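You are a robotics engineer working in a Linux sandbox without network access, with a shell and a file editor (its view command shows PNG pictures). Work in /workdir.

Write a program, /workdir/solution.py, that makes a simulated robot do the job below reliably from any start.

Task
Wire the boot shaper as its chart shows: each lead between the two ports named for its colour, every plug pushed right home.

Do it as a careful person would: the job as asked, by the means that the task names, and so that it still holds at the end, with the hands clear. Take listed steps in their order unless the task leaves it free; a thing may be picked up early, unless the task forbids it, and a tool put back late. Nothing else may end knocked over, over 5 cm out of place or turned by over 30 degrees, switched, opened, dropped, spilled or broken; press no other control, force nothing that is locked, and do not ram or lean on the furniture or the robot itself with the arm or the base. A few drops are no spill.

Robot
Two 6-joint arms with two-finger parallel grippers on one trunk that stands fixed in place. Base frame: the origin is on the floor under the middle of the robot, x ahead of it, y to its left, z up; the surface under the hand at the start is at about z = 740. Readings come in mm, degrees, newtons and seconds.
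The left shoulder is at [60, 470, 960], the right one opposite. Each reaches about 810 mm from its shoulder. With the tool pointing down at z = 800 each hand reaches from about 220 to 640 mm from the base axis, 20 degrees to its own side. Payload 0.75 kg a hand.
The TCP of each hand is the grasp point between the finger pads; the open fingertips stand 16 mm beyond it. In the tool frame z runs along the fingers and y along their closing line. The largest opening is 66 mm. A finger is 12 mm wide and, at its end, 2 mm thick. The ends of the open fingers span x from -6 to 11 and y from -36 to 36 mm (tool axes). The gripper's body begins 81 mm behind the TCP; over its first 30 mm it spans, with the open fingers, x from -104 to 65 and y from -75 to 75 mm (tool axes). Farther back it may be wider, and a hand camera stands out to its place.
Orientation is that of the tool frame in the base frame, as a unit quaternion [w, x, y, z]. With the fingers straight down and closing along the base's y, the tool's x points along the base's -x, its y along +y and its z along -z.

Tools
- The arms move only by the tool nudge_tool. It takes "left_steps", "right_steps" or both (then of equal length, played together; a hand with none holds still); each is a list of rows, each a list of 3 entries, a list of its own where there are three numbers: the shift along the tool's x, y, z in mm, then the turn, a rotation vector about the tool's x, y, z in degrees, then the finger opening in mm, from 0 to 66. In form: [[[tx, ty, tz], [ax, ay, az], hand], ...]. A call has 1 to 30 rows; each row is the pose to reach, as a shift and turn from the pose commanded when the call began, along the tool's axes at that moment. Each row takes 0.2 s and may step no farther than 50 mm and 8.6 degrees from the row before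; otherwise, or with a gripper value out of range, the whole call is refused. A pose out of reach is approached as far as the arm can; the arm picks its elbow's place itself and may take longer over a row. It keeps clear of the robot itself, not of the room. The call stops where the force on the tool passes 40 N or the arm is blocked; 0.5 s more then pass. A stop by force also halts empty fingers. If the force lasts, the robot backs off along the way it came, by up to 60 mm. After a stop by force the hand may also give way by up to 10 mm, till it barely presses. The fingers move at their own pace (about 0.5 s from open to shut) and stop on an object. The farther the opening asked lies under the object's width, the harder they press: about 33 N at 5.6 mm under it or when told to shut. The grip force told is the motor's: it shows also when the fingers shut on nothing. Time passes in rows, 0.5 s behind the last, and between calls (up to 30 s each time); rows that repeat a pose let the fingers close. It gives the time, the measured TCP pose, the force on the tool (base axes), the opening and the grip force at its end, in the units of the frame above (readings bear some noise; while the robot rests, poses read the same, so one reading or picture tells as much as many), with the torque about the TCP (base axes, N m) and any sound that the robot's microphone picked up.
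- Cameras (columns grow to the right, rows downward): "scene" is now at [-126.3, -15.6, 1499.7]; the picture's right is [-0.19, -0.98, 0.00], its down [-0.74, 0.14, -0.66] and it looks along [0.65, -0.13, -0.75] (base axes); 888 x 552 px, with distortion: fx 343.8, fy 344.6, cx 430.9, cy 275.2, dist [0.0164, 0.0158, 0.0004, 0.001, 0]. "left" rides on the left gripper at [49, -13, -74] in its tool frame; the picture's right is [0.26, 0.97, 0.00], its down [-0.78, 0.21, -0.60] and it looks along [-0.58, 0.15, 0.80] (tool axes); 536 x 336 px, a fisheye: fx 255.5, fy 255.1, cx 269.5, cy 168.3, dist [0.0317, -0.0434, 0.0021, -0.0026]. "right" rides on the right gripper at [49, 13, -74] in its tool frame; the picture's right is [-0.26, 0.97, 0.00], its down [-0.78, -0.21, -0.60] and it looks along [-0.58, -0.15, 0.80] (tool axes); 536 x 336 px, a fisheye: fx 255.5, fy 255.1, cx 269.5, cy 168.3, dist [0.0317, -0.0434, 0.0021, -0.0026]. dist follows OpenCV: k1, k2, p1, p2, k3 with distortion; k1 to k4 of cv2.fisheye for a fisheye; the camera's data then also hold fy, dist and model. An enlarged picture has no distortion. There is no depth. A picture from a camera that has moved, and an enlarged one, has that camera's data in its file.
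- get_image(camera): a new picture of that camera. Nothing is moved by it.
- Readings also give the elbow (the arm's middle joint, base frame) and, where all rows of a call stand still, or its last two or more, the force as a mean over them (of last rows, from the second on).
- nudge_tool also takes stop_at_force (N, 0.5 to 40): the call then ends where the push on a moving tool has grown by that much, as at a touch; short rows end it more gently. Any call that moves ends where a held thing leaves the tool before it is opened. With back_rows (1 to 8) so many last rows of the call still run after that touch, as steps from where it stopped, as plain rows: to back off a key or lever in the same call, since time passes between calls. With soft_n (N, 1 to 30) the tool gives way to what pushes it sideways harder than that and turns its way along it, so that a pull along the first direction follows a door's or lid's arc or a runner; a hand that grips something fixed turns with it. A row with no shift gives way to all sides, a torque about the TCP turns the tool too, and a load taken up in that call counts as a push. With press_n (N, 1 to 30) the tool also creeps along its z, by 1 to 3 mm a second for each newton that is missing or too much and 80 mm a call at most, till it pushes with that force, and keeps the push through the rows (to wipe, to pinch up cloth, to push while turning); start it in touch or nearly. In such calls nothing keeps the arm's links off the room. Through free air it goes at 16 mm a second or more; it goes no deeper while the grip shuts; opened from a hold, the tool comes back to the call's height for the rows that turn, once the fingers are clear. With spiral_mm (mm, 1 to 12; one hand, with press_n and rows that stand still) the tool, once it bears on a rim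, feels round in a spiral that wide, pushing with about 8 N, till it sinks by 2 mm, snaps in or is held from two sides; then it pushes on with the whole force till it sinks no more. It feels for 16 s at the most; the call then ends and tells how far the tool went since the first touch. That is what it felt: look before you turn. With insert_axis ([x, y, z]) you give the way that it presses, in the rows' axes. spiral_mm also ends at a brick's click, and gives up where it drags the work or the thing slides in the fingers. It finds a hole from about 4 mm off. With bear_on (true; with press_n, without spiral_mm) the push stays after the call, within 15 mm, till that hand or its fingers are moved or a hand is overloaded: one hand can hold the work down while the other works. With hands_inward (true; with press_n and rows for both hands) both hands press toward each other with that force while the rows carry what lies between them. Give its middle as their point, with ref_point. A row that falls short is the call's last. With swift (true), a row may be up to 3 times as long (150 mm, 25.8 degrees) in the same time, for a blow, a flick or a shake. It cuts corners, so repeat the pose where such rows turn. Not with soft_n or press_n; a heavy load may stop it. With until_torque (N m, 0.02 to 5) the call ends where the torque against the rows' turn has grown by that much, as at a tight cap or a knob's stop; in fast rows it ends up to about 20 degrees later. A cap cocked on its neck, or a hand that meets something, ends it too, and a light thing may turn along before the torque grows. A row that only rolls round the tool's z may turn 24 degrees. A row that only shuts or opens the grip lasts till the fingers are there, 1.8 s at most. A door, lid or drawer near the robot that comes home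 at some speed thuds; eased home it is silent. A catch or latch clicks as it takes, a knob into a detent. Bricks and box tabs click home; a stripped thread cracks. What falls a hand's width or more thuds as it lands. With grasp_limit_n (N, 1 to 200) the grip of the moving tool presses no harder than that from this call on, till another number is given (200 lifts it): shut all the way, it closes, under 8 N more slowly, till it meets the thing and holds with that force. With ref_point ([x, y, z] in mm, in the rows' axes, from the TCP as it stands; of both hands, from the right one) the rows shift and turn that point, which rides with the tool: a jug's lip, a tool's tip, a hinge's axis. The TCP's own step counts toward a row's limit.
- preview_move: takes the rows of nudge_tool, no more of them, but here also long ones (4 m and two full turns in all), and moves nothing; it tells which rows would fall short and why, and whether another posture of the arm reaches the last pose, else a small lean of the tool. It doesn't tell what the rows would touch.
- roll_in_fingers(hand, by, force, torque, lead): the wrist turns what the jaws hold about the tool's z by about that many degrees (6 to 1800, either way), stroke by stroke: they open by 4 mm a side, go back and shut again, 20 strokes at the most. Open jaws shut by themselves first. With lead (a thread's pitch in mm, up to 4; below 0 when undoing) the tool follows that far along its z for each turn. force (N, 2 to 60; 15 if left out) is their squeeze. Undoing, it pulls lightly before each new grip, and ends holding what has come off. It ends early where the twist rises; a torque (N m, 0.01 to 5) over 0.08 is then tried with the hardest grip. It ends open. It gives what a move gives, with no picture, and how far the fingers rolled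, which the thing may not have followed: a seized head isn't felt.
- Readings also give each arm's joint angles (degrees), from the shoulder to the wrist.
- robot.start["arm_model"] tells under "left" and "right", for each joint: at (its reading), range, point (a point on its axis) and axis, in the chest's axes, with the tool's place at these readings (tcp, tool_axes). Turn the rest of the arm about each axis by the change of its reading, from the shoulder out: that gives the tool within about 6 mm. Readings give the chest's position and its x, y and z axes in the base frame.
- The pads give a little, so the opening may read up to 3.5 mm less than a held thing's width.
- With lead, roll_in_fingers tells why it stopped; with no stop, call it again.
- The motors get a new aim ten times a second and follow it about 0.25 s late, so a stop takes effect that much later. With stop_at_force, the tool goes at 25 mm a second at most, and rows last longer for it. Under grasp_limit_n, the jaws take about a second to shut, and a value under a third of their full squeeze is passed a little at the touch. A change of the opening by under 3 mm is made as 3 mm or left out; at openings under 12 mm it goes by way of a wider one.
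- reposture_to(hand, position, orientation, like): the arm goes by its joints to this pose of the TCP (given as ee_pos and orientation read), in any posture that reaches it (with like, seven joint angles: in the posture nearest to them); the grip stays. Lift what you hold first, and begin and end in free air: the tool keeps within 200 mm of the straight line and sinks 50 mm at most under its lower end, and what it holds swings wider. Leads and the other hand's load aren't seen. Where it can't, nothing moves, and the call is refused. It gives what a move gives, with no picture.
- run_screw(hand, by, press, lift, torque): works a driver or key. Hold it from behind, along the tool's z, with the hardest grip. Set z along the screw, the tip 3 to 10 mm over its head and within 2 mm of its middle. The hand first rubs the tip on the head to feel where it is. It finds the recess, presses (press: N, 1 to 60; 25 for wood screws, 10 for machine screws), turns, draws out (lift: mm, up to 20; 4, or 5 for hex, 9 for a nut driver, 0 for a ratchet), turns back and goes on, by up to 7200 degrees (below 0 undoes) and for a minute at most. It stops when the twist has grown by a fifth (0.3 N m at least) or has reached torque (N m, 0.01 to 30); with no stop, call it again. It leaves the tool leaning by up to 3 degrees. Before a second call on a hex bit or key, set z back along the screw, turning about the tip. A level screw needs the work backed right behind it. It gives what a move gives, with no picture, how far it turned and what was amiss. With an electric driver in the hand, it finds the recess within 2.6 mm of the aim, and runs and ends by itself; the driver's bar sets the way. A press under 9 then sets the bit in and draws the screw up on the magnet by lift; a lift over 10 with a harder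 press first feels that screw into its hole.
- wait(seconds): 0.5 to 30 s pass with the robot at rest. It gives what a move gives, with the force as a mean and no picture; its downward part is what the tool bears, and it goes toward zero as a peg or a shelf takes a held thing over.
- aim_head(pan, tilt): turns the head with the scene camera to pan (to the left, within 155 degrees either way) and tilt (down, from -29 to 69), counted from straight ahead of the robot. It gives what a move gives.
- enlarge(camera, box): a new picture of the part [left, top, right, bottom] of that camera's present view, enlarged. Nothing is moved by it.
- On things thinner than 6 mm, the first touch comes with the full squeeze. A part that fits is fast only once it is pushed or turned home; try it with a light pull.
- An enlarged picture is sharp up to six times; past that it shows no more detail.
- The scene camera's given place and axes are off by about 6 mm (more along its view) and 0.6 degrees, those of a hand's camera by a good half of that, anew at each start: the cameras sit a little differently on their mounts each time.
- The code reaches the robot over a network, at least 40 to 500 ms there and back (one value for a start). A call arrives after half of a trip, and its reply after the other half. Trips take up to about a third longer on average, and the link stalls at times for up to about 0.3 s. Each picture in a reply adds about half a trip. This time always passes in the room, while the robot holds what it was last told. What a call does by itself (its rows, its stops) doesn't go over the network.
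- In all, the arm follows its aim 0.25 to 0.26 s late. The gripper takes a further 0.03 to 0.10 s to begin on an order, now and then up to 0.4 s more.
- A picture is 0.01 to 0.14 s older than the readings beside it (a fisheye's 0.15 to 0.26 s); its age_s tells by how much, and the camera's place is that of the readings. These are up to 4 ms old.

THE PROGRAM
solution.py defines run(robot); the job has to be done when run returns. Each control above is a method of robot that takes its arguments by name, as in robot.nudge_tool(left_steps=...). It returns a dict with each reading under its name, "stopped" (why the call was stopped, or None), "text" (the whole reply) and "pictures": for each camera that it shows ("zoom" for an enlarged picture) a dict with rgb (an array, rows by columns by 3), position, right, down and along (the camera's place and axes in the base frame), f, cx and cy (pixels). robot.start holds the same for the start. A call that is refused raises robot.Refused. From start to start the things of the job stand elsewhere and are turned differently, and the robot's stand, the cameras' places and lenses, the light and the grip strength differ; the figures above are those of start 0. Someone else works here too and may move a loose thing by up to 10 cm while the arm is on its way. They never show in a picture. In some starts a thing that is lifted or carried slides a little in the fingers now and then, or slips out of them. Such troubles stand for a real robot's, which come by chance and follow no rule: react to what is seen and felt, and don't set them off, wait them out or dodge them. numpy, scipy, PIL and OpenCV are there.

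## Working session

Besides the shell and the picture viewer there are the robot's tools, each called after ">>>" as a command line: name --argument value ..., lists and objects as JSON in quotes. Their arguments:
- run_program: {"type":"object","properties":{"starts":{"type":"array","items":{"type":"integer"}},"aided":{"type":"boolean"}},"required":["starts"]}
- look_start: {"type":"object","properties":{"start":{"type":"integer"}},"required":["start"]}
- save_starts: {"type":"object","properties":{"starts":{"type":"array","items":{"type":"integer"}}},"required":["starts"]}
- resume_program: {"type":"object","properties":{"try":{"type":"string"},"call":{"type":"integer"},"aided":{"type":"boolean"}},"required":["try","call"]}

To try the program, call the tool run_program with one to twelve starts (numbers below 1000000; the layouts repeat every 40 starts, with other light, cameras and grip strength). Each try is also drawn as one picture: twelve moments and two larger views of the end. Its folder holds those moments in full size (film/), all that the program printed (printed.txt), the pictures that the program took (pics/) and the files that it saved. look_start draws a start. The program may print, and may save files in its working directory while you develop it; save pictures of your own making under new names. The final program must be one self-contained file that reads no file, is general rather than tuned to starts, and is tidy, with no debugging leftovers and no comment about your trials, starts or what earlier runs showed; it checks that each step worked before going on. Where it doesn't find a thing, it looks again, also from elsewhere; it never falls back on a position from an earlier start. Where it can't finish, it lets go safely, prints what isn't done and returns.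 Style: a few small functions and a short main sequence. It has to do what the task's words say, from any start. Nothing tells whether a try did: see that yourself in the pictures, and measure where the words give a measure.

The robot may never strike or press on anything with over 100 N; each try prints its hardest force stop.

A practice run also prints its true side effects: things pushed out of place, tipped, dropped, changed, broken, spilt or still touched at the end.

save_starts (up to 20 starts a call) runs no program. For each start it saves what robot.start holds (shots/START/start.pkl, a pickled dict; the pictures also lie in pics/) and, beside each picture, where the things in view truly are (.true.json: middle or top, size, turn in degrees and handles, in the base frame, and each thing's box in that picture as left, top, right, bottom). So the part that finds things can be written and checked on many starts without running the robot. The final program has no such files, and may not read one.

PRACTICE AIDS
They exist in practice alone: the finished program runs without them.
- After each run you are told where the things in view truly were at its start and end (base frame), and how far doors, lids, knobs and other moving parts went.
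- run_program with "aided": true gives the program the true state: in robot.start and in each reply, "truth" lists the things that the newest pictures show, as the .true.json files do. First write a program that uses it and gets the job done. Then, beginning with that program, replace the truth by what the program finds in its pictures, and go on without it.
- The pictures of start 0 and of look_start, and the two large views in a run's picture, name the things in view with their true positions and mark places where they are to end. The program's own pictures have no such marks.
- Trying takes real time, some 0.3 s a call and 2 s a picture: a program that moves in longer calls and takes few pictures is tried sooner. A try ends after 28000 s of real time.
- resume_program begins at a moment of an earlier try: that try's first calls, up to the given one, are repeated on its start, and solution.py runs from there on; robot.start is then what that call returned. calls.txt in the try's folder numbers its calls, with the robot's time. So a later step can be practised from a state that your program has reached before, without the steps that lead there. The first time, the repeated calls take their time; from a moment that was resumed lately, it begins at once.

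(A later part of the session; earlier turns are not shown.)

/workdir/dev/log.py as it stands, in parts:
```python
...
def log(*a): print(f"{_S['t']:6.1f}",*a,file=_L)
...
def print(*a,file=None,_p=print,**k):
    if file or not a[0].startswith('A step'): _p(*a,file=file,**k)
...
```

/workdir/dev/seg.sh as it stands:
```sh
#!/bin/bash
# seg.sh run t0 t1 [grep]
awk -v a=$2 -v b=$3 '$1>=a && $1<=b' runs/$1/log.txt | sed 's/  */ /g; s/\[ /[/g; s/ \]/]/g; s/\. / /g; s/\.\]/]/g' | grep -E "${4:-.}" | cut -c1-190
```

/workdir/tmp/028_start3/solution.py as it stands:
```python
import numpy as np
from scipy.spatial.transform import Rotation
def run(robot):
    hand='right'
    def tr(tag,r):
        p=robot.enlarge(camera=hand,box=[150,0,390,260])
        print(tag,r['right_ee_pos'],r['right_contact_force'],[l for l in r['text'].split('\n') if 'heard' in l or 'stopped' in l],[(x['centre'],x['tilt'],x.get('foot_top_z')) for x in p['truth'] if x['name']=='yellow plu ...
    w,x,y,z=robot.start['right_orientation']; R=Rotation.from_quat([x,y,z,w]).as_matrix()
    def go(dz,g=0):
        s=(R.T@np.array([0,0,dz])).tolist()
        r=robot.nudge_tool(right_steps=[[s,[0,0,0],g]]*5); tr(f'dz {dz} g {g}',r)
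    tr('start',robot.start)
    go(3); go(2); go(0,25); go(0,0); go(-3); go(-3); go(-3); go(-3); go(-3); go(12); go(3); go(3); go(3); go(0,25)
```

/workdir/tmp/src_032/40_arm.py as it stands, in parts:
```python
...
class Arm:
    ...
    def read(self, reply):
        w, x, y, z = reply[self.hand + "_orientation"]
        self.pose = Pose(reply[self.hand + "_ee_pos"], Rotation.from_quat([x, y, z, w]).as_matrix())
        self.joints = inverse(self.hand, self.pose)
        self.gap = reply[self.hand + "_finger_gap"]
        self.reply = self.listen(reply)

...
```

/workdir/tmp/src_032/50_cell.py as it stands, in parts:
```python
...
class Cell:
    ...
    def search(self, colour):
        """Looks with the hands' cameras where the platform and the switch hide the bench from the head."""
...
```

View /workdir/tmp/a.png

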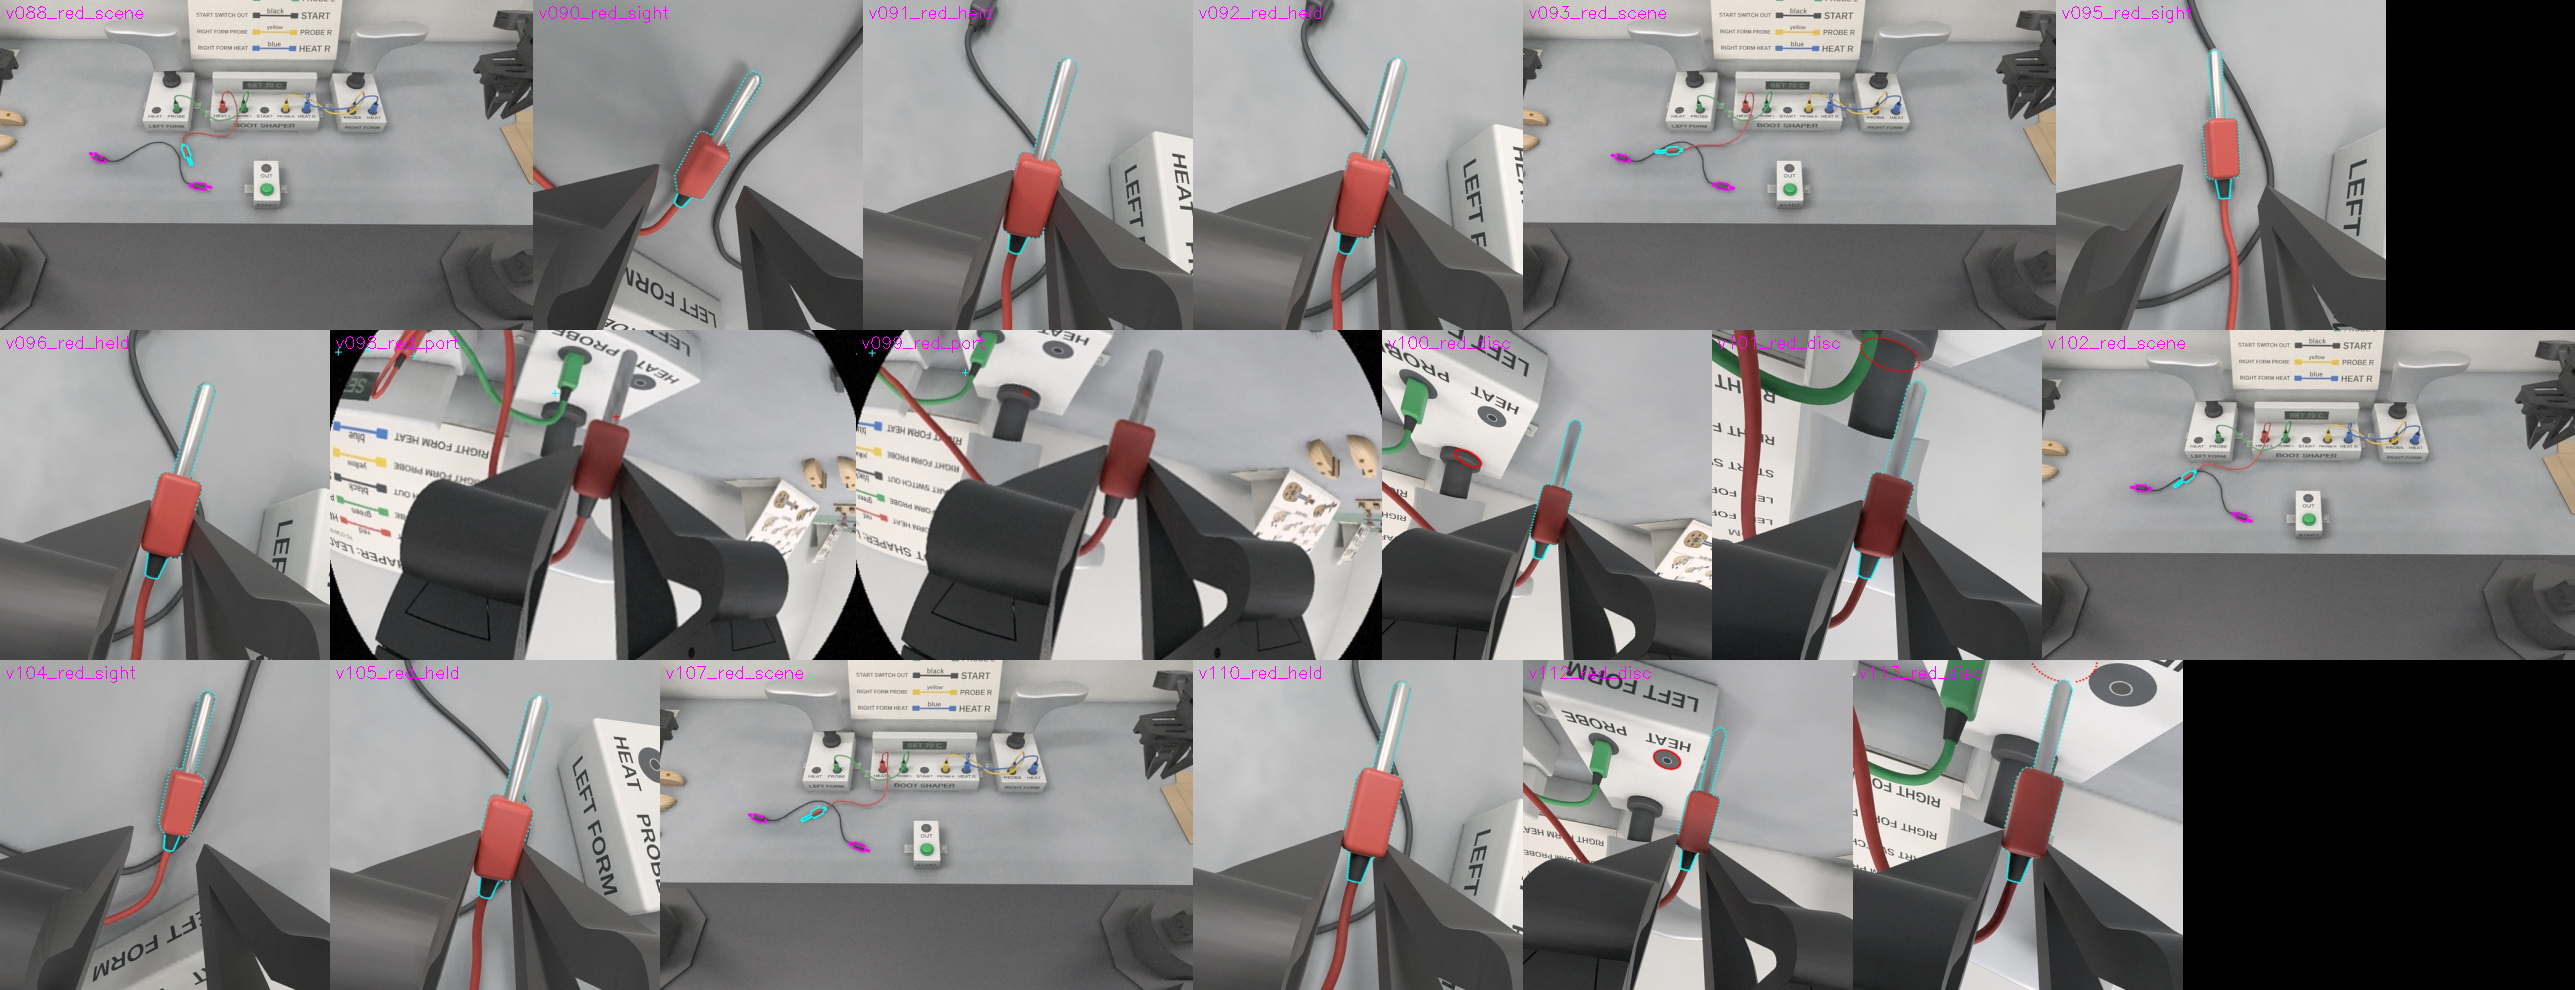

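```bash
cd /workdir && python - <<'E'
import glob,re,collections,numpy as np
offs=[];d2=[]
for d in sorted(glob.glob('runs/03[02]_*')):
    L=open(d+'/log.txt').read().split('\n'); s=''; k=9
    for i,l in enumerate(L):
        p=l.split()
        if len(p)<3: continue
        if p[1]=='PLAN': hand=p[2][0]
        if p[1]=='port':
            k=0; o=[float(x) for x in re.search(r'off \[(.*?)\]',l).group(1).split()]
            if 'DOUBT' in L[i-1]: s+=f' {hand}:{p[2]}DOUBT({l.split(p[2])[1].split("off")[0].strip()})'
            else:
                offs.append(o)
                if d[5:] in('032_start34','032_start37'): s+=f' {hand}{np.round(o).astype(int).tolist()}'
        if p[1]=='look':
            k+=1
            if k==2: d2.append([float(x) for x in re.search(r'disc d \[(.*?)\]',l).group(1).split()])
    if s: print(d[5:],s)
offs=np.array(offs); d2=np.array(d2); print(len(offs),offs.mean(0),offs.std(0),offs.min(0),offs.max(0)); print(d2.mean(0),d2.std(0),d2.min(0),d2.max(0))
E
dev/seg.sh 032_start38 255 400 'PLAN|SURVEY|held|grip|down|TROUBLE|sight|look|!|move|WOUND' | sed 's/disc d.*tip/tip/' | cut -c1-170 | head -44
```

```text
032_start27  l:v111DOUBT(START SWITCH OUT)
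032_start34  r[-1, -10, -1] r[0, 1, -2] r[3, 3, 1] r[-5, -1, -2] l[-23, -1, -16] r[-4, -1, -1] l[-22, 3, -16] l:v097DOUBT(LEFT FORM HEAT) l:v098DOUBT(LEFT FORM HEAT) l[-2, -8, 13] l[-24, 3, -13] l[-26, 12, -14] l[-6, 8, 5] r[6, 16, 0]
032_start37  l:v007DOUBT(HEAT L) l[3, -38, 6] l[2, -34, 6] l:v028DOUBT(LEFT FORM PROBE) l:v029DOUBT(LEFT FORM PROBE) l:v030DOUBT(LEFT FORM PROBE) l:v036DOUBT(LEFT FORM PROBE) l:v037DOUBT(LEFT FORM PROBE) l:v038DOUBT(LEFT FORM PROBE) l:v043DOUBT(LEFT FORM PROBE) l[5, -30, 7] l:v054DOUBT(LEFT FORM HEAT) l[4, -28, 2] r[-1, 7, 0] r[3, 7, -2] r[0, 7, 1] r[-1, 4, 0] l[-12, -29, 7] l[-16, 12, -12]
251 [-0.1250996  -2.68406375 -0.04223108] [ 7.25739954 10.52041768  5.2954887 ] [-30.1 -38.4 -19.6] [18.1 21.1 20.3]
[-2.078   0.0776  2.2544] [3.23990679 4.19047232 2.64269571] [-14.8 -16.2  -6.1] [21.  21.  11.9]
 260.2 SURVEY v036 blue (467,-25,748 y90 p0) | true [466, -13, 749]t79 [532, 38, 789]t0
 260.2 PLAN right (467,-25,748 y90 p0) t55/0 c26 -> RIGHT FORM HEAT
 272.6 sight v037 (461,-25,751 y81 p-23) d [-6.1 -0 3.9] [99 99 97]
 274.9 ! right hand out of reach, approached as far as the arm can: row 3 (row 3: joint 6 at its end (1 is at the shoulder); short by 13.0 mm and 5.0 degrees)
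 274.9 move 4 [439.3 -62.3 810] err [-1.5 -21.4 17.3] rot [3.7 6.6 4.8] sag [2.5 2.1 -2.5 -2.5 2.5 -2.5] 
 274.9 sight v038 (464,-26,748 y80 p-16) d [3.1 -0.6 -3.6] [100 80 97]
 278.0 ! right hand out of reach, approached as far as the arm can: row 7 (row 7: joint 6 at its end (1 is at the shoulder); short by 5.0 mm and 1.0 degrees)
 278.0 move 6 [432.8 -44.3 766.2] err [-24.1 -10.6 -3.1] rot [-0.7 6 10.5] sag [2.5 2.1 -2.5 -2.5 2.5 -2.5] touch
 280.5 move 6 [431.8 -43.2 758.1] err [-25.1 -9.5 -2.2] rot [-0.5 5.8 10.9] sag [2.5 2.1 -2.5 -2.5 2.5 -2.5] touch
 283.1 down [432.2 -41.8 756.8] err [-24.7 -8.1 -2.5] F [-6.5, -8.9, 2.8] dt 5.1 g 38.2
 284.6 grip 0 200 -> 0.0 18.3 [432.3 -42.6 756.4]
 287.0 grip 28 200 -> 28.0 0.0 [432.5 -42.4 756.6]
 288.1 ! right hand out of reach, approached as far as the arm can: row 2 (row 2: joint 6 at its end (1 is at the shoulder); short by 3.0 mm and 8.0 degrees)
 289.2 ! right hand out of reach, approached as far as the arm can: row 2 (row 2: joint 6 at its end (1 is at the shoulder); short by 2.0 mm and 8.0 degrees)
 289.2 move 5 [432.9 -42.6 756.3] err [21.5 20.8 -46.5] rot [7 7.8 -11.4] sag [2.5 2.1 -2.5 -2.5 2.5 -2.5] touch
 289.2 TROUBLE Trouble('the fingers closed to 0.0 mm')
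 290.9 ! stopped in row 3 (right hand): F passed its limit at 40 N 
 290.9 TROUBLE Trouble('the right arm was held up: stopped in row 3 (right hand): the force on the tool passed its limit at 40 N (the readings are from after the stop); t
 301.2 move 40 [273.2 -455.8 1038.2] err [-26.8 -15.8 -1.8] rot [1.6 2.5 -1.6] sag [2.5 2.5 -2.5 -2.5 0.5 -0.1] 
 302.2 SURVEY v039 blue (485,-13,748 y84 p0) | true [484, -2, 751]t76 [532, 38, 789]t0
 302.2 PLAN right (485,-13,748 y84 p0) t72/0 c0 -> (313,16,748 y124 p10) RIGHT FORM HEAT
 314.3 RECOVER Trouble('the right arm was held up: None')
 316.3 grip 32 200 -> 32.0 0.1 [461.3 -41 815]
 318.4 move 5 [444 -46.6 838.2] err [-17.6 7.5 -30.2] rot [-4.9 1 5.7] sag [2.5 2.1 -2.5 -2.5 2.5 -2.5] touch
 318.4 TROUBLE Trouble('the right arm was held up: None')
 327.8 SURVEY v040 blue (485,-13,748 y84 p0) | true [484, -2, 751]t76 [532, 38, 789]t0
 327.8 PLAN right (485,-13,748 y84 p0) t72/0 c43 -> (335,-44,748 y126 p10) RIGHT FORM HEAT
 339.8 RECOVER Trouble('the right arm was held up: None')
 342.4 grip 36 200 -> 36.0 0.1 [446.8 -43.2 814.9]
 344.5 move 5 [422.1 -48 841.1] err [-16.6 10.9 -25.9] rot [-4.4 0.8 5.6] sag [2.5 2.1 -2.5 -2.5 2.5 -2.5] touch
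 344.5 TROUBLE Trouble('the right arm was held up: None')
 353.4 SURVEY v041 blue (485,-13,748 y84 p0) | true [484, -2, 751]t76 [532, 38, 789]t0
 353.4 PLAN right (485,-13,748 y84 p0) t55/0 c64 -> RIGHT FORM HEAT
 368.3 move 36 [419.5 -41.1 806.7] err [-13.3 11 -23.5] rot [-5.7 -1.2 5.1] sag [2.5 -0.3 -1.1 -2.5 2.5 -2.5] 
 368.3 sight v042 (484,-15,748 y73 p-8) d [-0.5 -2.2 0.7] [100 77 87]
 371.3 move 4 [447.2 -19.3 781.7] err [-15.4 9.1 -7.8] rot [-5.1 -1.8 4.6] sag [0.7 -1.1 -0.6 -0.8 0.6 -0.7] 
 371.3 sight v043 (486,-14,746 y75 p-1) d [1.4 1.4 -2.5] [99 86 83]
 374.2 move 4 [473 -18.5 764.6] err [-5.2 2.7 -2.6] rot [-1.6 -0.5 1.4] sag [0.7 -1.1 -0.6 -0.8 0.6 -0.7] touch
 378.3 down [474.7 -16.6 759.3] err [-3.5 4.6 2.1] F [-8.8, -11.2, 9.6] dt 4.1 g 38.5
 379.8 grip 0 200 -> 14.8 25.5 [466.4 -9.5 757.4]
 381.5 held v044 True pad [2.1 -1.4 3.8] tilt 46 rot [-2 9 3] [99 100 97] gap 14.0
 394.1 move 45 [428.9 -167.5 880.6] err [-3.8 14.4 7.8] rot [1.4 -0.7 2.2] sag [-0.6 -1.1 0.1 -0.2 0.6 -0] 
 394.1 look v046 pad [1.6 -4.3 3.9] tilt 47 rot [-2 8 0] [75 74 78] tip [-102.3 -25.8] gap 74.9 lean [2 -3] tz []
 394.1 WOUND
```

```bash
cd /workdir && wc -l src/* && cat build.sh
```

```text
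  100 src/10_geometry.py
  161 src/20_fit.py
  166 src/30_seeing.py
  191 src/40_arm.py
  199 src/50_cell.py
  256 src/60_plan.py
  309 src/70_act.py
   98 src/90_main.py
 1480 total
#!/bin/bash
# ./build.sh        -> clean solution.py ;  ./build.sh log [extra files] -> with dev logging
cd /workdir
if [ "$1" = log ]; then shift; cat src/*.py dev/log.py "$@" > solution.py; else cat src/*.py > solution.py; fi
python -c "import ast;ast.parse(open('solution.py').read())" && wc -l solution.py
```

```bash
cd /workdir && cat src/10* src/20* src/30*
```

```text
"""Wires the boot shaper: five leads, ten plugs, each pushed home in the port that the chart names.

Lengths are in mm. The rig's frame has its origin on the bench under the controller's START port.
A plug's frame has its origin in the middle of its body, x along the pin and z out of its upper face.
"""
from collections import namedtuple
from functools import cache, cached_property
from itertools import pairwise, product

import cv2
import numpy as np
from scipy import ndimage
from scipy.spatial.transform import Rotation

BENCH = 740.0
DECK = 43.0
UP = np.array([0.0, 0.0, 1.0])
HANDS = ("left", "right")

PORTS = {"LEFT FORM HEAT": (-3, 293), "LEFT FORM PROBE": (-3, 237), "HEAT L": (0, 113), "PROBE L": (0, 56.5),
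         "START": (0, 0), "PROBE R": (0, -56.5), "HEAT R": (0, -113), "RIGHT FORM PROBE": (-3, -237),
         "RIGHT FORM HEAT": (-3, -293), "START SWITCH OUT": (-190, 0)}
CHART = {"red": ("LEFT FORM HEAT", "HEAT L"), "blue": ("RIGHT FORM HEAT", "HEAT R"),
         "yellow": ("RIGHT FORM PROBE", "PROBE R"), "green": ("LEFT FORM PROBE", "PROBE L"),
         "black": ("START SWITCH OUT", "START")}
SPANNED = {"red": "LEFT FORM PROBE", "green": "HEAT L", "blue": "RIGHT FORM PROBE", "yellow": "HEAT R"}
WIDTH = {"red": 15.0, "blue": 15.0, "green": 12.0, "yellow": 12.0, "black": 12.0}
PIN = {"red": 30.0, "blue": 30.0, "green": 14.0, "yellow": 14.0, "black": 14.0}
HALF_BODY = 14.0
DISC_RADIUS = 12.5

# The rig's solid parts as (x from, x to, y from, y to, height): controller, its display, the chart, the switch and
# its button; then on either side a form's base, its boot, the end of the bench where other things are kept, and
# the tabs by which the boxes are screwed down.
SOLIDS = [(-37, 85, -145, 145, 41), (60, 90, -145, 145, 90), (165, 300, -215, 215, 330), (-280, -169, -30, 30, 41),
          (-266, -224, -21, 21, 68)]
SOLIDS += [(x0, x1, *sorted((side * y0, side * y1)), top) for side in (-1, 1)
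           for x0, x1, y0, y1, top in ((-41, 149, 204, 325, 41), (62, 155, 205, 420, 245), (-400, 300, 600, 900, 130),
                                       (10, 37, 145, 172, 6), (42, 67, 186, 355, 6), (-243, -218, 30, 54, 6))]
BUTTON = (-245, 0, 62)
PLATFORM_EDGE, PLATFORM_TOP = 190.0, 845.0


# ---------------------------------------------------------------- geometry

def unit(v):
    return np.asarray(v, float) / np.linalg.norm(v)


def turn(vector):
    """Rotation matrix of a rotation vector in degrees."""
    return Rotation.from_rotvec(np.asarray(vector, float), degrees=True).as_matrix()


def turn_vector(R):
    return Rotation.from_matrix(R).as_rotvec(degrees=True)


def angle(a, b):
    return np.degrees(np.arccos(np.clip(unit(a) @ unit(b), -1, 1)))


def heading(degrees):
    return np.array([np.cos(np.radians(degrees)), np.sin(np.radians(degrees)), 0.0])


def axes(x, z):
    """The frame with this x axis whose z axis comes nearest to z."""
    x = unit(x)
    y = unit(np.cross(z, x))
    return np.column_stack([x, y, np.cross(x, y)])


class Pose:
    def __init__(self, p=(0, 0, 0), R=np.eye(3)):
        self.p, self.R = np.array(p, float), np.array(R, float)

    def __call__(self, points):
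        return self.p + np.asarray(points, float) @ self.R.T

    def __matmul__(self, other):
        return Pose(self(other.p), self.R @ other.R)

    @property
    def inv(self):
        return Pose(-self.p @ self.R, self.R.T)

    def shifted(self, by):
        return Pose(self.p + by, self.R)


def level(pose):
    """The pose of a plug laid flat."""
    return Pose(pose.p, axes(pose.R[:, 0] * [1, 1, 0], UP))


def clearance(points, boxes):
    """How far each point stays outside all boxes, which are given as pairs of corners."""
    points = np.asarray(points)[..., None, :]
    return np.maximum(boxes[:, 0] - points, points - boxes[:, 1]).max(-1).min(-1)


# ---------------------------------------------------------------- pictures and outline fitting

class View:
    """A picture with its camera. Most of what it shows is grey, which tells its colour cast."""

    def __init__(self, picture, shift=0.0):
        u, _, v = np.linalg.svd(np.column_stack([picture["right"], picture["down"], picture["along"]]))
        self.pose = Pose(picture["position"], u @ v).shifted(shift)
        self.rgb = np.asarray(picture["rgb"], np.float32)
        self.rgb = self.rgb / np.median((self.rgb + 1) / (self.rgb + 1).mean(2, keepdims=True), (0, 1))
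        self.f = np.array([picture["f"], picture.get("fy", picture["f"])])
        self.centre = np.array([picture["cx"], picture["cy"]])
        self.dist = np.asarray(picture.get("dist", np.zeros(5)), float)
        self.fisheye = picture.get("model") == "fisheye"

    def project(self, points):
        c = self.pose.inv(points)
        k = self.dist
        if self.fisheye:
            r = np.hypot(c[..., 0], c[..., 1]) + 1e-9
            a = np.minimum(np.arctan2(r, c[..., 2]), 1.5)
            xy = c[..., :2] * (a * np.polyval(np.r_[k[3::-1], 1], a * a) / r)[..., None]
        else:
            xy = c[..., :2] / np.maximum(c[..., 2:], 1e-3)
            x, y = xy[..., 0], xy[..., 1]
            r2 = x * x + y * y
            tangential = np.stack([2 * k[2] * x * y + k[3] * (r2 + 2 * x * x), k[2] * (r2 + 2 * y * y) + 2 * k[3] * x * y], -1)
            xy = xy * np.polyval([k[4], k[1], k[0], 1], r2)[..., None] + tangential
        return xy * self.f + self.centre

    def shows(self, uv, margin=1):
        size = np.array(self.rgb.shape[1::-1])
        return np.all((uv >= margin) & (uv <= size - 1 - margin), -1)

    def sample(self, uv):
        uv = np.clip(uv, -10, 5000).astype(np.float32)
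        return cv2.remap(self.rgb, uv[..., 0], uv[..., 1], cv2.INTER_CUBIC, borderMode=cv2.BORDER_REPLICATE).clip(0, 255)


def tint(rgb, colour):
    """How much of this colour the pixels have, in grey levels."""
    r, g, b = np.moveaxis(rgb, -1, 0)
    return {"red": r - np.maximum(g, b) - np.maximum(g - b, 0), "green": g - np.maximum(r, b),
            "blue": b - np.maximum(r, g), "yellow": np.minimum(r, g) - b, "black": -(r + g + b) / 3}[colour]


def lathe(*profile):
    a = np.linspace(0, 2 * np.pi, 32, endpoint=False)
    return np.array([(x, r * np.cos(t), r * np.sin(t)) for x, r in profile for t in a])


def plug_shape(colour):
    """Convex parts of a plug, each with the colour that tells it from its ground (None for metal)."""
    corner, half, tip = 2.5, WIDTH[colour] / 2, HALF_BODY + PIN[colour]
    ball = np.array([unit(v) for v in product((0, 0.3, 0.6, 1), repeat=3) if max(v) == 1]) * corner
    body = np.vstack([(ball + np.array([HALF_BODY, half, half]) - corner) * s for s in product((-1, 1), repeat=3)])
    radius, blunt = (3.15, 1.7) if PIN[colour] > 20 else (1.7, 0.7)
    return [(body, colour), (lathe((HALF_BODY, radius), (tip - 2, radius), (tip, blunt)), None),
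            (lathe((-HALF_BODY, 4.0), (-HALF_BODY - 10, 2.6)), "black")]


def finger_shape(gap, length=30.0):
    """The last stretch of both fingers in the tool's frame."""
    wedge = [(3.2 + s * (5.1 + flare * d), gap / 2 + y + swell * d, 16 - d) for s in (-1, 1) for d in (0, length)
             for y, flare, swell in ((0.0, 0.31, 0.07), (3.3, 0.18, 0.5))]
    return [(np.array(wedge) * [1, s, 1], "black") for s in (-1, 1)]


DISC = [(lathe((0, DISC_RADIUS), (0, DISC_RADIUS))[:32] @ turn([0, 90, 0]).T, "black")]


def hull(view, points):
    uv = view.project(points).astype(np.float32)
    order = cv2.convexHull(uv, clockwise=False, returnPoints=False).ravel()
    return order, uv[order]


def outline(view, shape, pose, hiding=()):
    """Points on the shape's visible outline (shape's frame), their normals in the picture and their parts."""
    hulls = [hull(view, pose(part)) for part, _ in shape]
    covers = [uv for _, uv in hulls] + [hull(view, part)[1] for part in hiding]
    rows = []
    for k, (order, uv) in enumerate(hulls):
        corners = shape[k][0][np.r_[order, order[0]]]
        sides = np.roll(uv, -1, 0) - uv
        length = np.linalg.norm(sides, axis=1) + 1e-9
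        ends = np.r_[0, np.cumsum(length)]
        for s in np.linspace(0, ends[-1], 110, endpoint=False):
            i = np.searchsorted(ends, s, side="right") - 1
            t = (s - ends[i]) / length[i]
            at = uv[i] + t * sides[i]
            if all(cv2.pointPolygonTest(c, (float(at[0]), float(at[1])), True) < -1.5 for j, c in enumerate(covers) if j != k):
                rows.append(np.r_[corners[i] + t * (corners[i + 1] - corners[i]), sides[i, ::-1] * [1, -1] / length[i], k])
    rows = np.array(rows).reshape(-1, 6)
    rows = rows[view.shows(view.project(pose(rows[:, :3])), 3)]
    return rows[:, :3], rows[:, 3:5], rows[:, 5].astype(int)


def edge_profiles(view, uv, normals, colours, offsets):
    """Edge strength, 0 to 1, along each normal. Where there is no colour to go by, soft edges are taken for shadows."""
    along = normals[:, ::-1] * [1, -1]
    line = uv[:, None] + offsets[:, None] * normals[:, None]
    rgb = sum(view.sample(line + s * along[:, None]) for s in (-1.5, 0, 1.5)) / 3
    level = ndimage.gaussian_filter1d(rgb.max(2), 4, axis=1) + 25
    slope = np.zeros(line.shape[:2])
    for colour in set(colours):
        rows = np.array([c == colour for c in colours])
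        fall = -ndimage.gaussian_filter1d(tint(rgb[rows], colour or "black"), 1.6, axis=1, order=1)
        edge = np.maximum(fall, -{None: 1, "black": 0.6}.get(colour, 0) * fall)
        slope[rows] = 0.55 * (edge - ndimage.grey_opening(edge, (1, 11))) if colour in (None, "black") else edge
    slope /= level
    return slope / (ndimage.maximum_filter1d(slope, 9, axis=1) + 0.008)


def moved(pose, step):
    return pose @ Pose(step[:3], turn(step[3:]))


def fit(view, shape, guess, spread, hiding=(), keep=None):
    """Moves the shape, within about spread (shifts and turns in its frame), onto the picture's edges.

    Returns its pose and, for each part, the share of its outline that lies on an edge.
    """
    spread = np.asarray(spread, float)
    state, shares = np.zeros(6), np.zeros(len(shape))
    random = np.random.default_rng(0)
    for starts, reach, blurs in ((150, 70, (8, 5, 3, 2, 1.2)), (20, 16, (3, 2, 1.2)), (1, 8, (1.2, 0.8))):
        pose = moved(guess, state * spread)
        points, normals, parts = outline(view, shape, pose, hiding)
        if keep is not None:
            kept = keep(points)
            points, normals, parts = points[kept], normals[kept], parts[kept]
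        if len(points) < 12:
            return guess, np.zeros(len(shape))
        uv = view.project(pose(points))
        J = np.column_stack([((view.project(moved(guess, (state + 0.01 * e) * spread)(points)) - uv) * normals).sum(1) * 100
                             for e in np.eye(6)])
        offsets = np.arange(-reach, reach + 0.1, 0.5)
        strength = edge_profiles(view, uv, normals, [shape[k][1] for k in parts], offsets)
        index = np.arange(len(points))
        steps = random.normal(size=(starts, 6)) * random.random((starts, 1)) * (1.3 if reach > 20 else 0.2)
        steps[0] = 0

        def cell(steps):
            return np.clip(np.round((steps @ J.T + reach) * 2).astype(int), 0, len(offsets) - 1)

        for blur in blurs:
            mass = ndimage.gaussian_filter1d(strength ** 3, 2 * blur, axis=1, mode="constant") + 1e-6
            aim = ndimage.gaussian_filter1d(strength ** 3 * offsets, 2 * blur, axis=1, mode="constant") / mass
            for _ in range(5):
                at = cell(steps)
                weight = mass[index, at] / blur
                normal = np.einsum("sk,ki,kj->sij", weight, J, J, optimize=True) + np.eye(6)
                steps = np.linalg.solve(normal, ((weight * aim[index, at]) @ J - state)[..., None])[..., 0]
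        found = ndimage.maximum_filter1d(strength, 3, axis=1)[index, cell(steps)]
        best = np.argmax((found ** 2).sum(1) - 1.5 * ((state + steps) ** 2).sum(1))
        state = state + steps[best]
        shares = np.array([(found[best][parts == k] > 0.5).sum() / max((parts == k).sum(), 1) for k in range(len(shape))])
    return moved(guess, state * spread), shares


# ---------------------------------------------------------------- finding the rig, the plugs and the cables

WEIGHTS = np.array([2, 1, 1])


def match_rig(view, guess, spread, ports, samples=20000):
    """Searches round guess for the rig's pose that lays these ports on dark discs.

    Returns the pose and each disc's contrast. The search turns the rig about the first port.
    """
    grey = np.log(ndimage.gaussian_filter(view.rgb.mean(2), 0.7) + 8)
    middles = np.array([(*PORTS[name], DECK) for name in ports])
    rings = np.array([radius * heading(a) for radius in (8, 17) for a in range(0, 360, 60)])
    points = (middles[:, None] - middles[0] + rings).reshape(-1, 3)
    pivot, random = guess @ Pose(middles[0]), np.random.default_rng(0)
    states = random.normal(size=(samples, 6))
    for stir in (0.15, 0.08, 0.04, 0.02, 0.0):
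        steps = states * spread
        uv = view.project(pivot(steps[:, None, :3] + points @ turn(steps[:, 3:]).transpose(0, 2, 1)))
        seen = ndimage.map_coordinates(grey, [uv[..., 1], uv[..., 0]], order=1, mode="nearest")
        inner, outer = np.moveaxis(np.sort(seen.reshape(len(states), -1, 2, 6)), 2, 0)
        contrast = (outer[..., 1:4].mean(-1) - inner[..., 3:].mean(-1)) * (outer[..., 1] > inner[..., 4])
        contrast *= view.shows(uv).reshape(len(states), -1, 12).all(-1)
        best = np.argsort(0.02 * (states ** 2).sum(1) - np.tanh(2 * contrast).sum(1))[:100]
        found = moved(pivot, steps[best[0]]) @ Pose(-middles[0]), contrast[best[0]]
        states = np.vstack([states[best], np.repeat(states[best], 30, 0) + stir * random.normal(size=(3000, 6))])
    return found


def strength(rgb, colour):
    """How plainly each pixel has this colour, whatever the light."""
    top = rgb.max(-1) + 20
    return -0.6 * np.log(top) - np.ptp(rgb, axis=-1) / top if colour == "black" else tint(rgb, colour) / top


def plane(low, high, z):
    """A level grid of points, a millimetre apart, with x down its rows."""
    x, y = np.meshgrid(np.arange(low[0], high[0]), np.arange(low[1], high[1]), indexing="ij")
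    return np.dstack([x, y, np.full(x.shape, z)])


def top_view(view, grid):
    return ndimage.gaussian_filter(view.sample(view.project(grid)), (1, 1, 0))


def spot_plugs(view, colour, grid):
    """Scores and poses of what looks like a plug of this colour lying in the grid's plane, the likeliest first."""
    rgb = top_view(view, grid)
    paint, dark = strength(rgb, colour), strength(rgb, "black")
    paint = np.maximum(paint - np.median(paint), 0)
    if colour == "black":
        paint = np.clip(3 * paint - 0.25, 0, 0.7)
    core = cv2.erode(paint, cv2.getStructuringElement(cv2.MORPH_ELLIPSE, (8, 8)))
    core = ndimage.gaussian_filter(core - ndimage.grey_opening(core, 27), 2.5)
    peaks = np.argwhere((core == ndimage.maximum_filter(core, 15)) & (core > 0.06))
    shifts = np.array(list(product(range(-6, 7, 2), repeat=2)))
    turns = np.array([turn(UP * a)[:2, :2].T for a in range(0, 360, 6)])
    flank, spots = WIDTH[colour] / 2 + 7, []

    def probe(image, xs, ys):
        at = (peak + shifts)[:, None, None] + np.array(list(product(xs, ys)), float) @ turns
        return ndimage.map_coordinates(image, np.moveaxis(at, -1, 0), order=1, mode="nearest")

    for peak in peaks:
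        body = probe(paint, (-10, -4, 4, 10), (-3.5, 0, 3.5))
        sides = [np.median(probe(paint, (-12, 0, 12), (s * flank,)), -1) for s in (-1, 1)]
        ground = (sides[0] + sides[1] + probe(paint, (21,), (-5, 5)).mean(-1)) / 3
        relief = probe(dark, (-18, -21), (0,)).mean(-1) - probe(dark, (18, 21), (-2, 2)).mean(-1)
        cable = probe(paint, (-29,), (-4, -2, 0, 2, 4)).max(-1) - probe(paint, (31,), (-4, -2, 0, 2, 4)).max(-1)
        score = ((body.mean(-1) + body.min(-1)) / 2 - ground) * (1 + np.clip(relief, -0.3, 0.3) + cable)
        i, j = np.unravel_index(score.argmax(), score.shape)
        spots.append((score[i, j], Pose(grid[0, 0] + (*(peak + shifts[i]), 0), turn(UP * 6 * j))))
    spots.sort(key=lambda spot: -spot[0])
    return [(score, pose) for k, (score, pose) in enumerate(spots)
            if score > 0.15 and all(np.linalg.norm(pose.p - other.p) > (30 if score < 0.6 * better else 16) for better, other in spots[:k])]


def seek(view, shape, guesses, hiding, radius):
    """Slides the shape's outline at each guess over the picture; returns the poses that match, the best first."""
    rgb = cv2.pyrDown(view.rgb)
    clear = np.ones(rgb.shape[:2], np.float32)
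    for part in hiding:
        cv2.fillConvexPoly(clear, (hull(view, part)[1] / 2).astype(np.int32), 0)
    fields = []
    for _, colour in shape:
        paint = strength(rgb, colour or "black")
        paint = paint - ndimage.gaussian_filter(paint, 3)
        fall = -ndimage.gaussian_filter(paint, 1, (0, 1)) - 1j * ndimage.gaussian_filter(paint, 1, (1, 0))
        fall *= cv2.erode(clear, np.ones((5, 5))) / (np.abs(fall) + 0.02)
        fields.append(np.pad(fall if colour else fall ** 2, radius))
    found = []
    for guess in guesses:
        points, normals, parts = outline(view, shape, guess)
        score = np.zeros((2 * radius + 1, 2 * radius + 1))
        for (u, v), normal, k in zip((view.project(guess(points)) / 2).astype(int), normals @ (1, -1j), parts):
            window = fields[k][v:v + 2 * radius + 1, u:u + 2 * radius + 1]
            score += (window * normal).real if shape[k][1] else 0.7 * (window * normal ** 2).real
        shift = 2 * (np.array(np.unravel_index(score.argmax(), score.shape))[::-1] - radius)
        depth = view.pose.inv(guess.p)[2]
        found.append((score.max(), guess.shifted(view.pose.R[:, :2] @ (shift * depth / view.f))))
    return [pose for _, pose in sorted(found, key=lambda match: -match[0])]


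def likeness(view, colour, pose, hiding=()):
    """How well the body and the strain relief stand out from their ground, and how plainly the cable leaves at the back."""
    points, normals, parts = outline(view, plug_shape(colour), pose, hiding)
    step = 1.2 * view.f[0] / np.linalg.norm(pose.p - view.pose.p)
    if (parts == 0).sum() < 20:
        return np.zeros(3)
    rgb = view.sample(view.project(pose(points))[:, None] + step * np.array([[-1], [1]]) * normals[:, None])
    body, relief = (np.tanh(np.maximum(-np.diff(strength(rgb, name))[parts == k], 0) / 0.12).sum() / max((parts == k).sum(), 1)
                    for k, name in ((0, colour), (2, "black")))
    probes = np.array([(19, 0, 1), (21, 0, 1), (23, 0, 1), *((32, y, 0) for y in range(-4, 5, 2))])
    ends = view.sample(view.project(pose([probes * (-1, 1, 1), probes])))
    back, front = strength(ends[:, :3], "black").mean(1) + strength(ends[:, 3:], colour).max(1)
    return np.array([body, relief, np.tanh((back - front) / 0.5)])


def sight(view, colour, guesses, hiding=(), spread=None):
    """The pose and likeness of the plug that the picture shows round about one of the guesses.

    With a spread it is looked for farther afield, and its pose is fitted.
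    """
    shape = plug_shape(colour)
    starts = seek(view, shape, guesses, hiding, 45 if spread else 22)
    fits = [fit(view, shape, start, spread, hiding) for start in starts[:4]] if spread else [(start, 0) for start in starts]
    rated = [(pose, likeness(view, colour, pose, hiding), shares) for pose, shares in fits]
    return max(rated, key=lambda found: (found[1] + found[2]) @ WEIGHTS)[:2]


def swung(pose):
    """The pose of a plug on the bench, turned a little either way."""
    return [Pose(pose.p, about(2, yaw) @ pose.R) for yaw in range(-18, 19, 6)]


def cable_maps(rgb, bare, least_black):
    """For each colour, a top view in which the stretches of its cable are numbered. Black counts on the bare bench only."""
    paints = np.array([strength(rgb, colour) for colour in CHART])
    paints = np.maximum(paints - np.median(paints, (1, 2), keepdims=True), 0)
    maps = {}
    for colour, paint in zip(CHART, paints):
        ridge = paint - ndimage.grey_opening(paint, 11)
        cable = (ridge > 0.11) & (paint == paints.max(0)) & (paint > 0.55 * ndimage.maximum_filter(paints.max(0), 7))
        stretches = ndimage.label(cable & bare if colour == "black" else cable, np.ones((3, 3)))[0]
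        maps[colour] = np.where(np.bincount(stretches.ravel())[stretches] > (least_black if colour == "black" else 60), stretches, 0)
    return maps


def lies_over(upper, lower):
    """Whether one cable runs through a break in the other."""
    broken = ndimage.maximum_filter(lower, 19) > ndimage.minimum_filter(np.where(lower, lower, lower.max()), 19)
    return (broken & (upper > 0)).sum() > 25


def cable_poses(points):
    """Poses along the fairly straight parts of a cable, which is given as points."""
    poses = []
    for point in points[::7]:
        near = points[np.linalg.norm(points - point, axis=1) < 12]
        if len(near) > 40 and all(np.linalg.norm(point - pose.p) > 10 for pose in poses):
            variances, ways = np.linalg.eigh(np.cov(near.T))
            if variances[2] > 9 * variances[1]:
                poses.append(Pose(near.mean(0), axes(ways[:, 2], UP)))
    return poses
```

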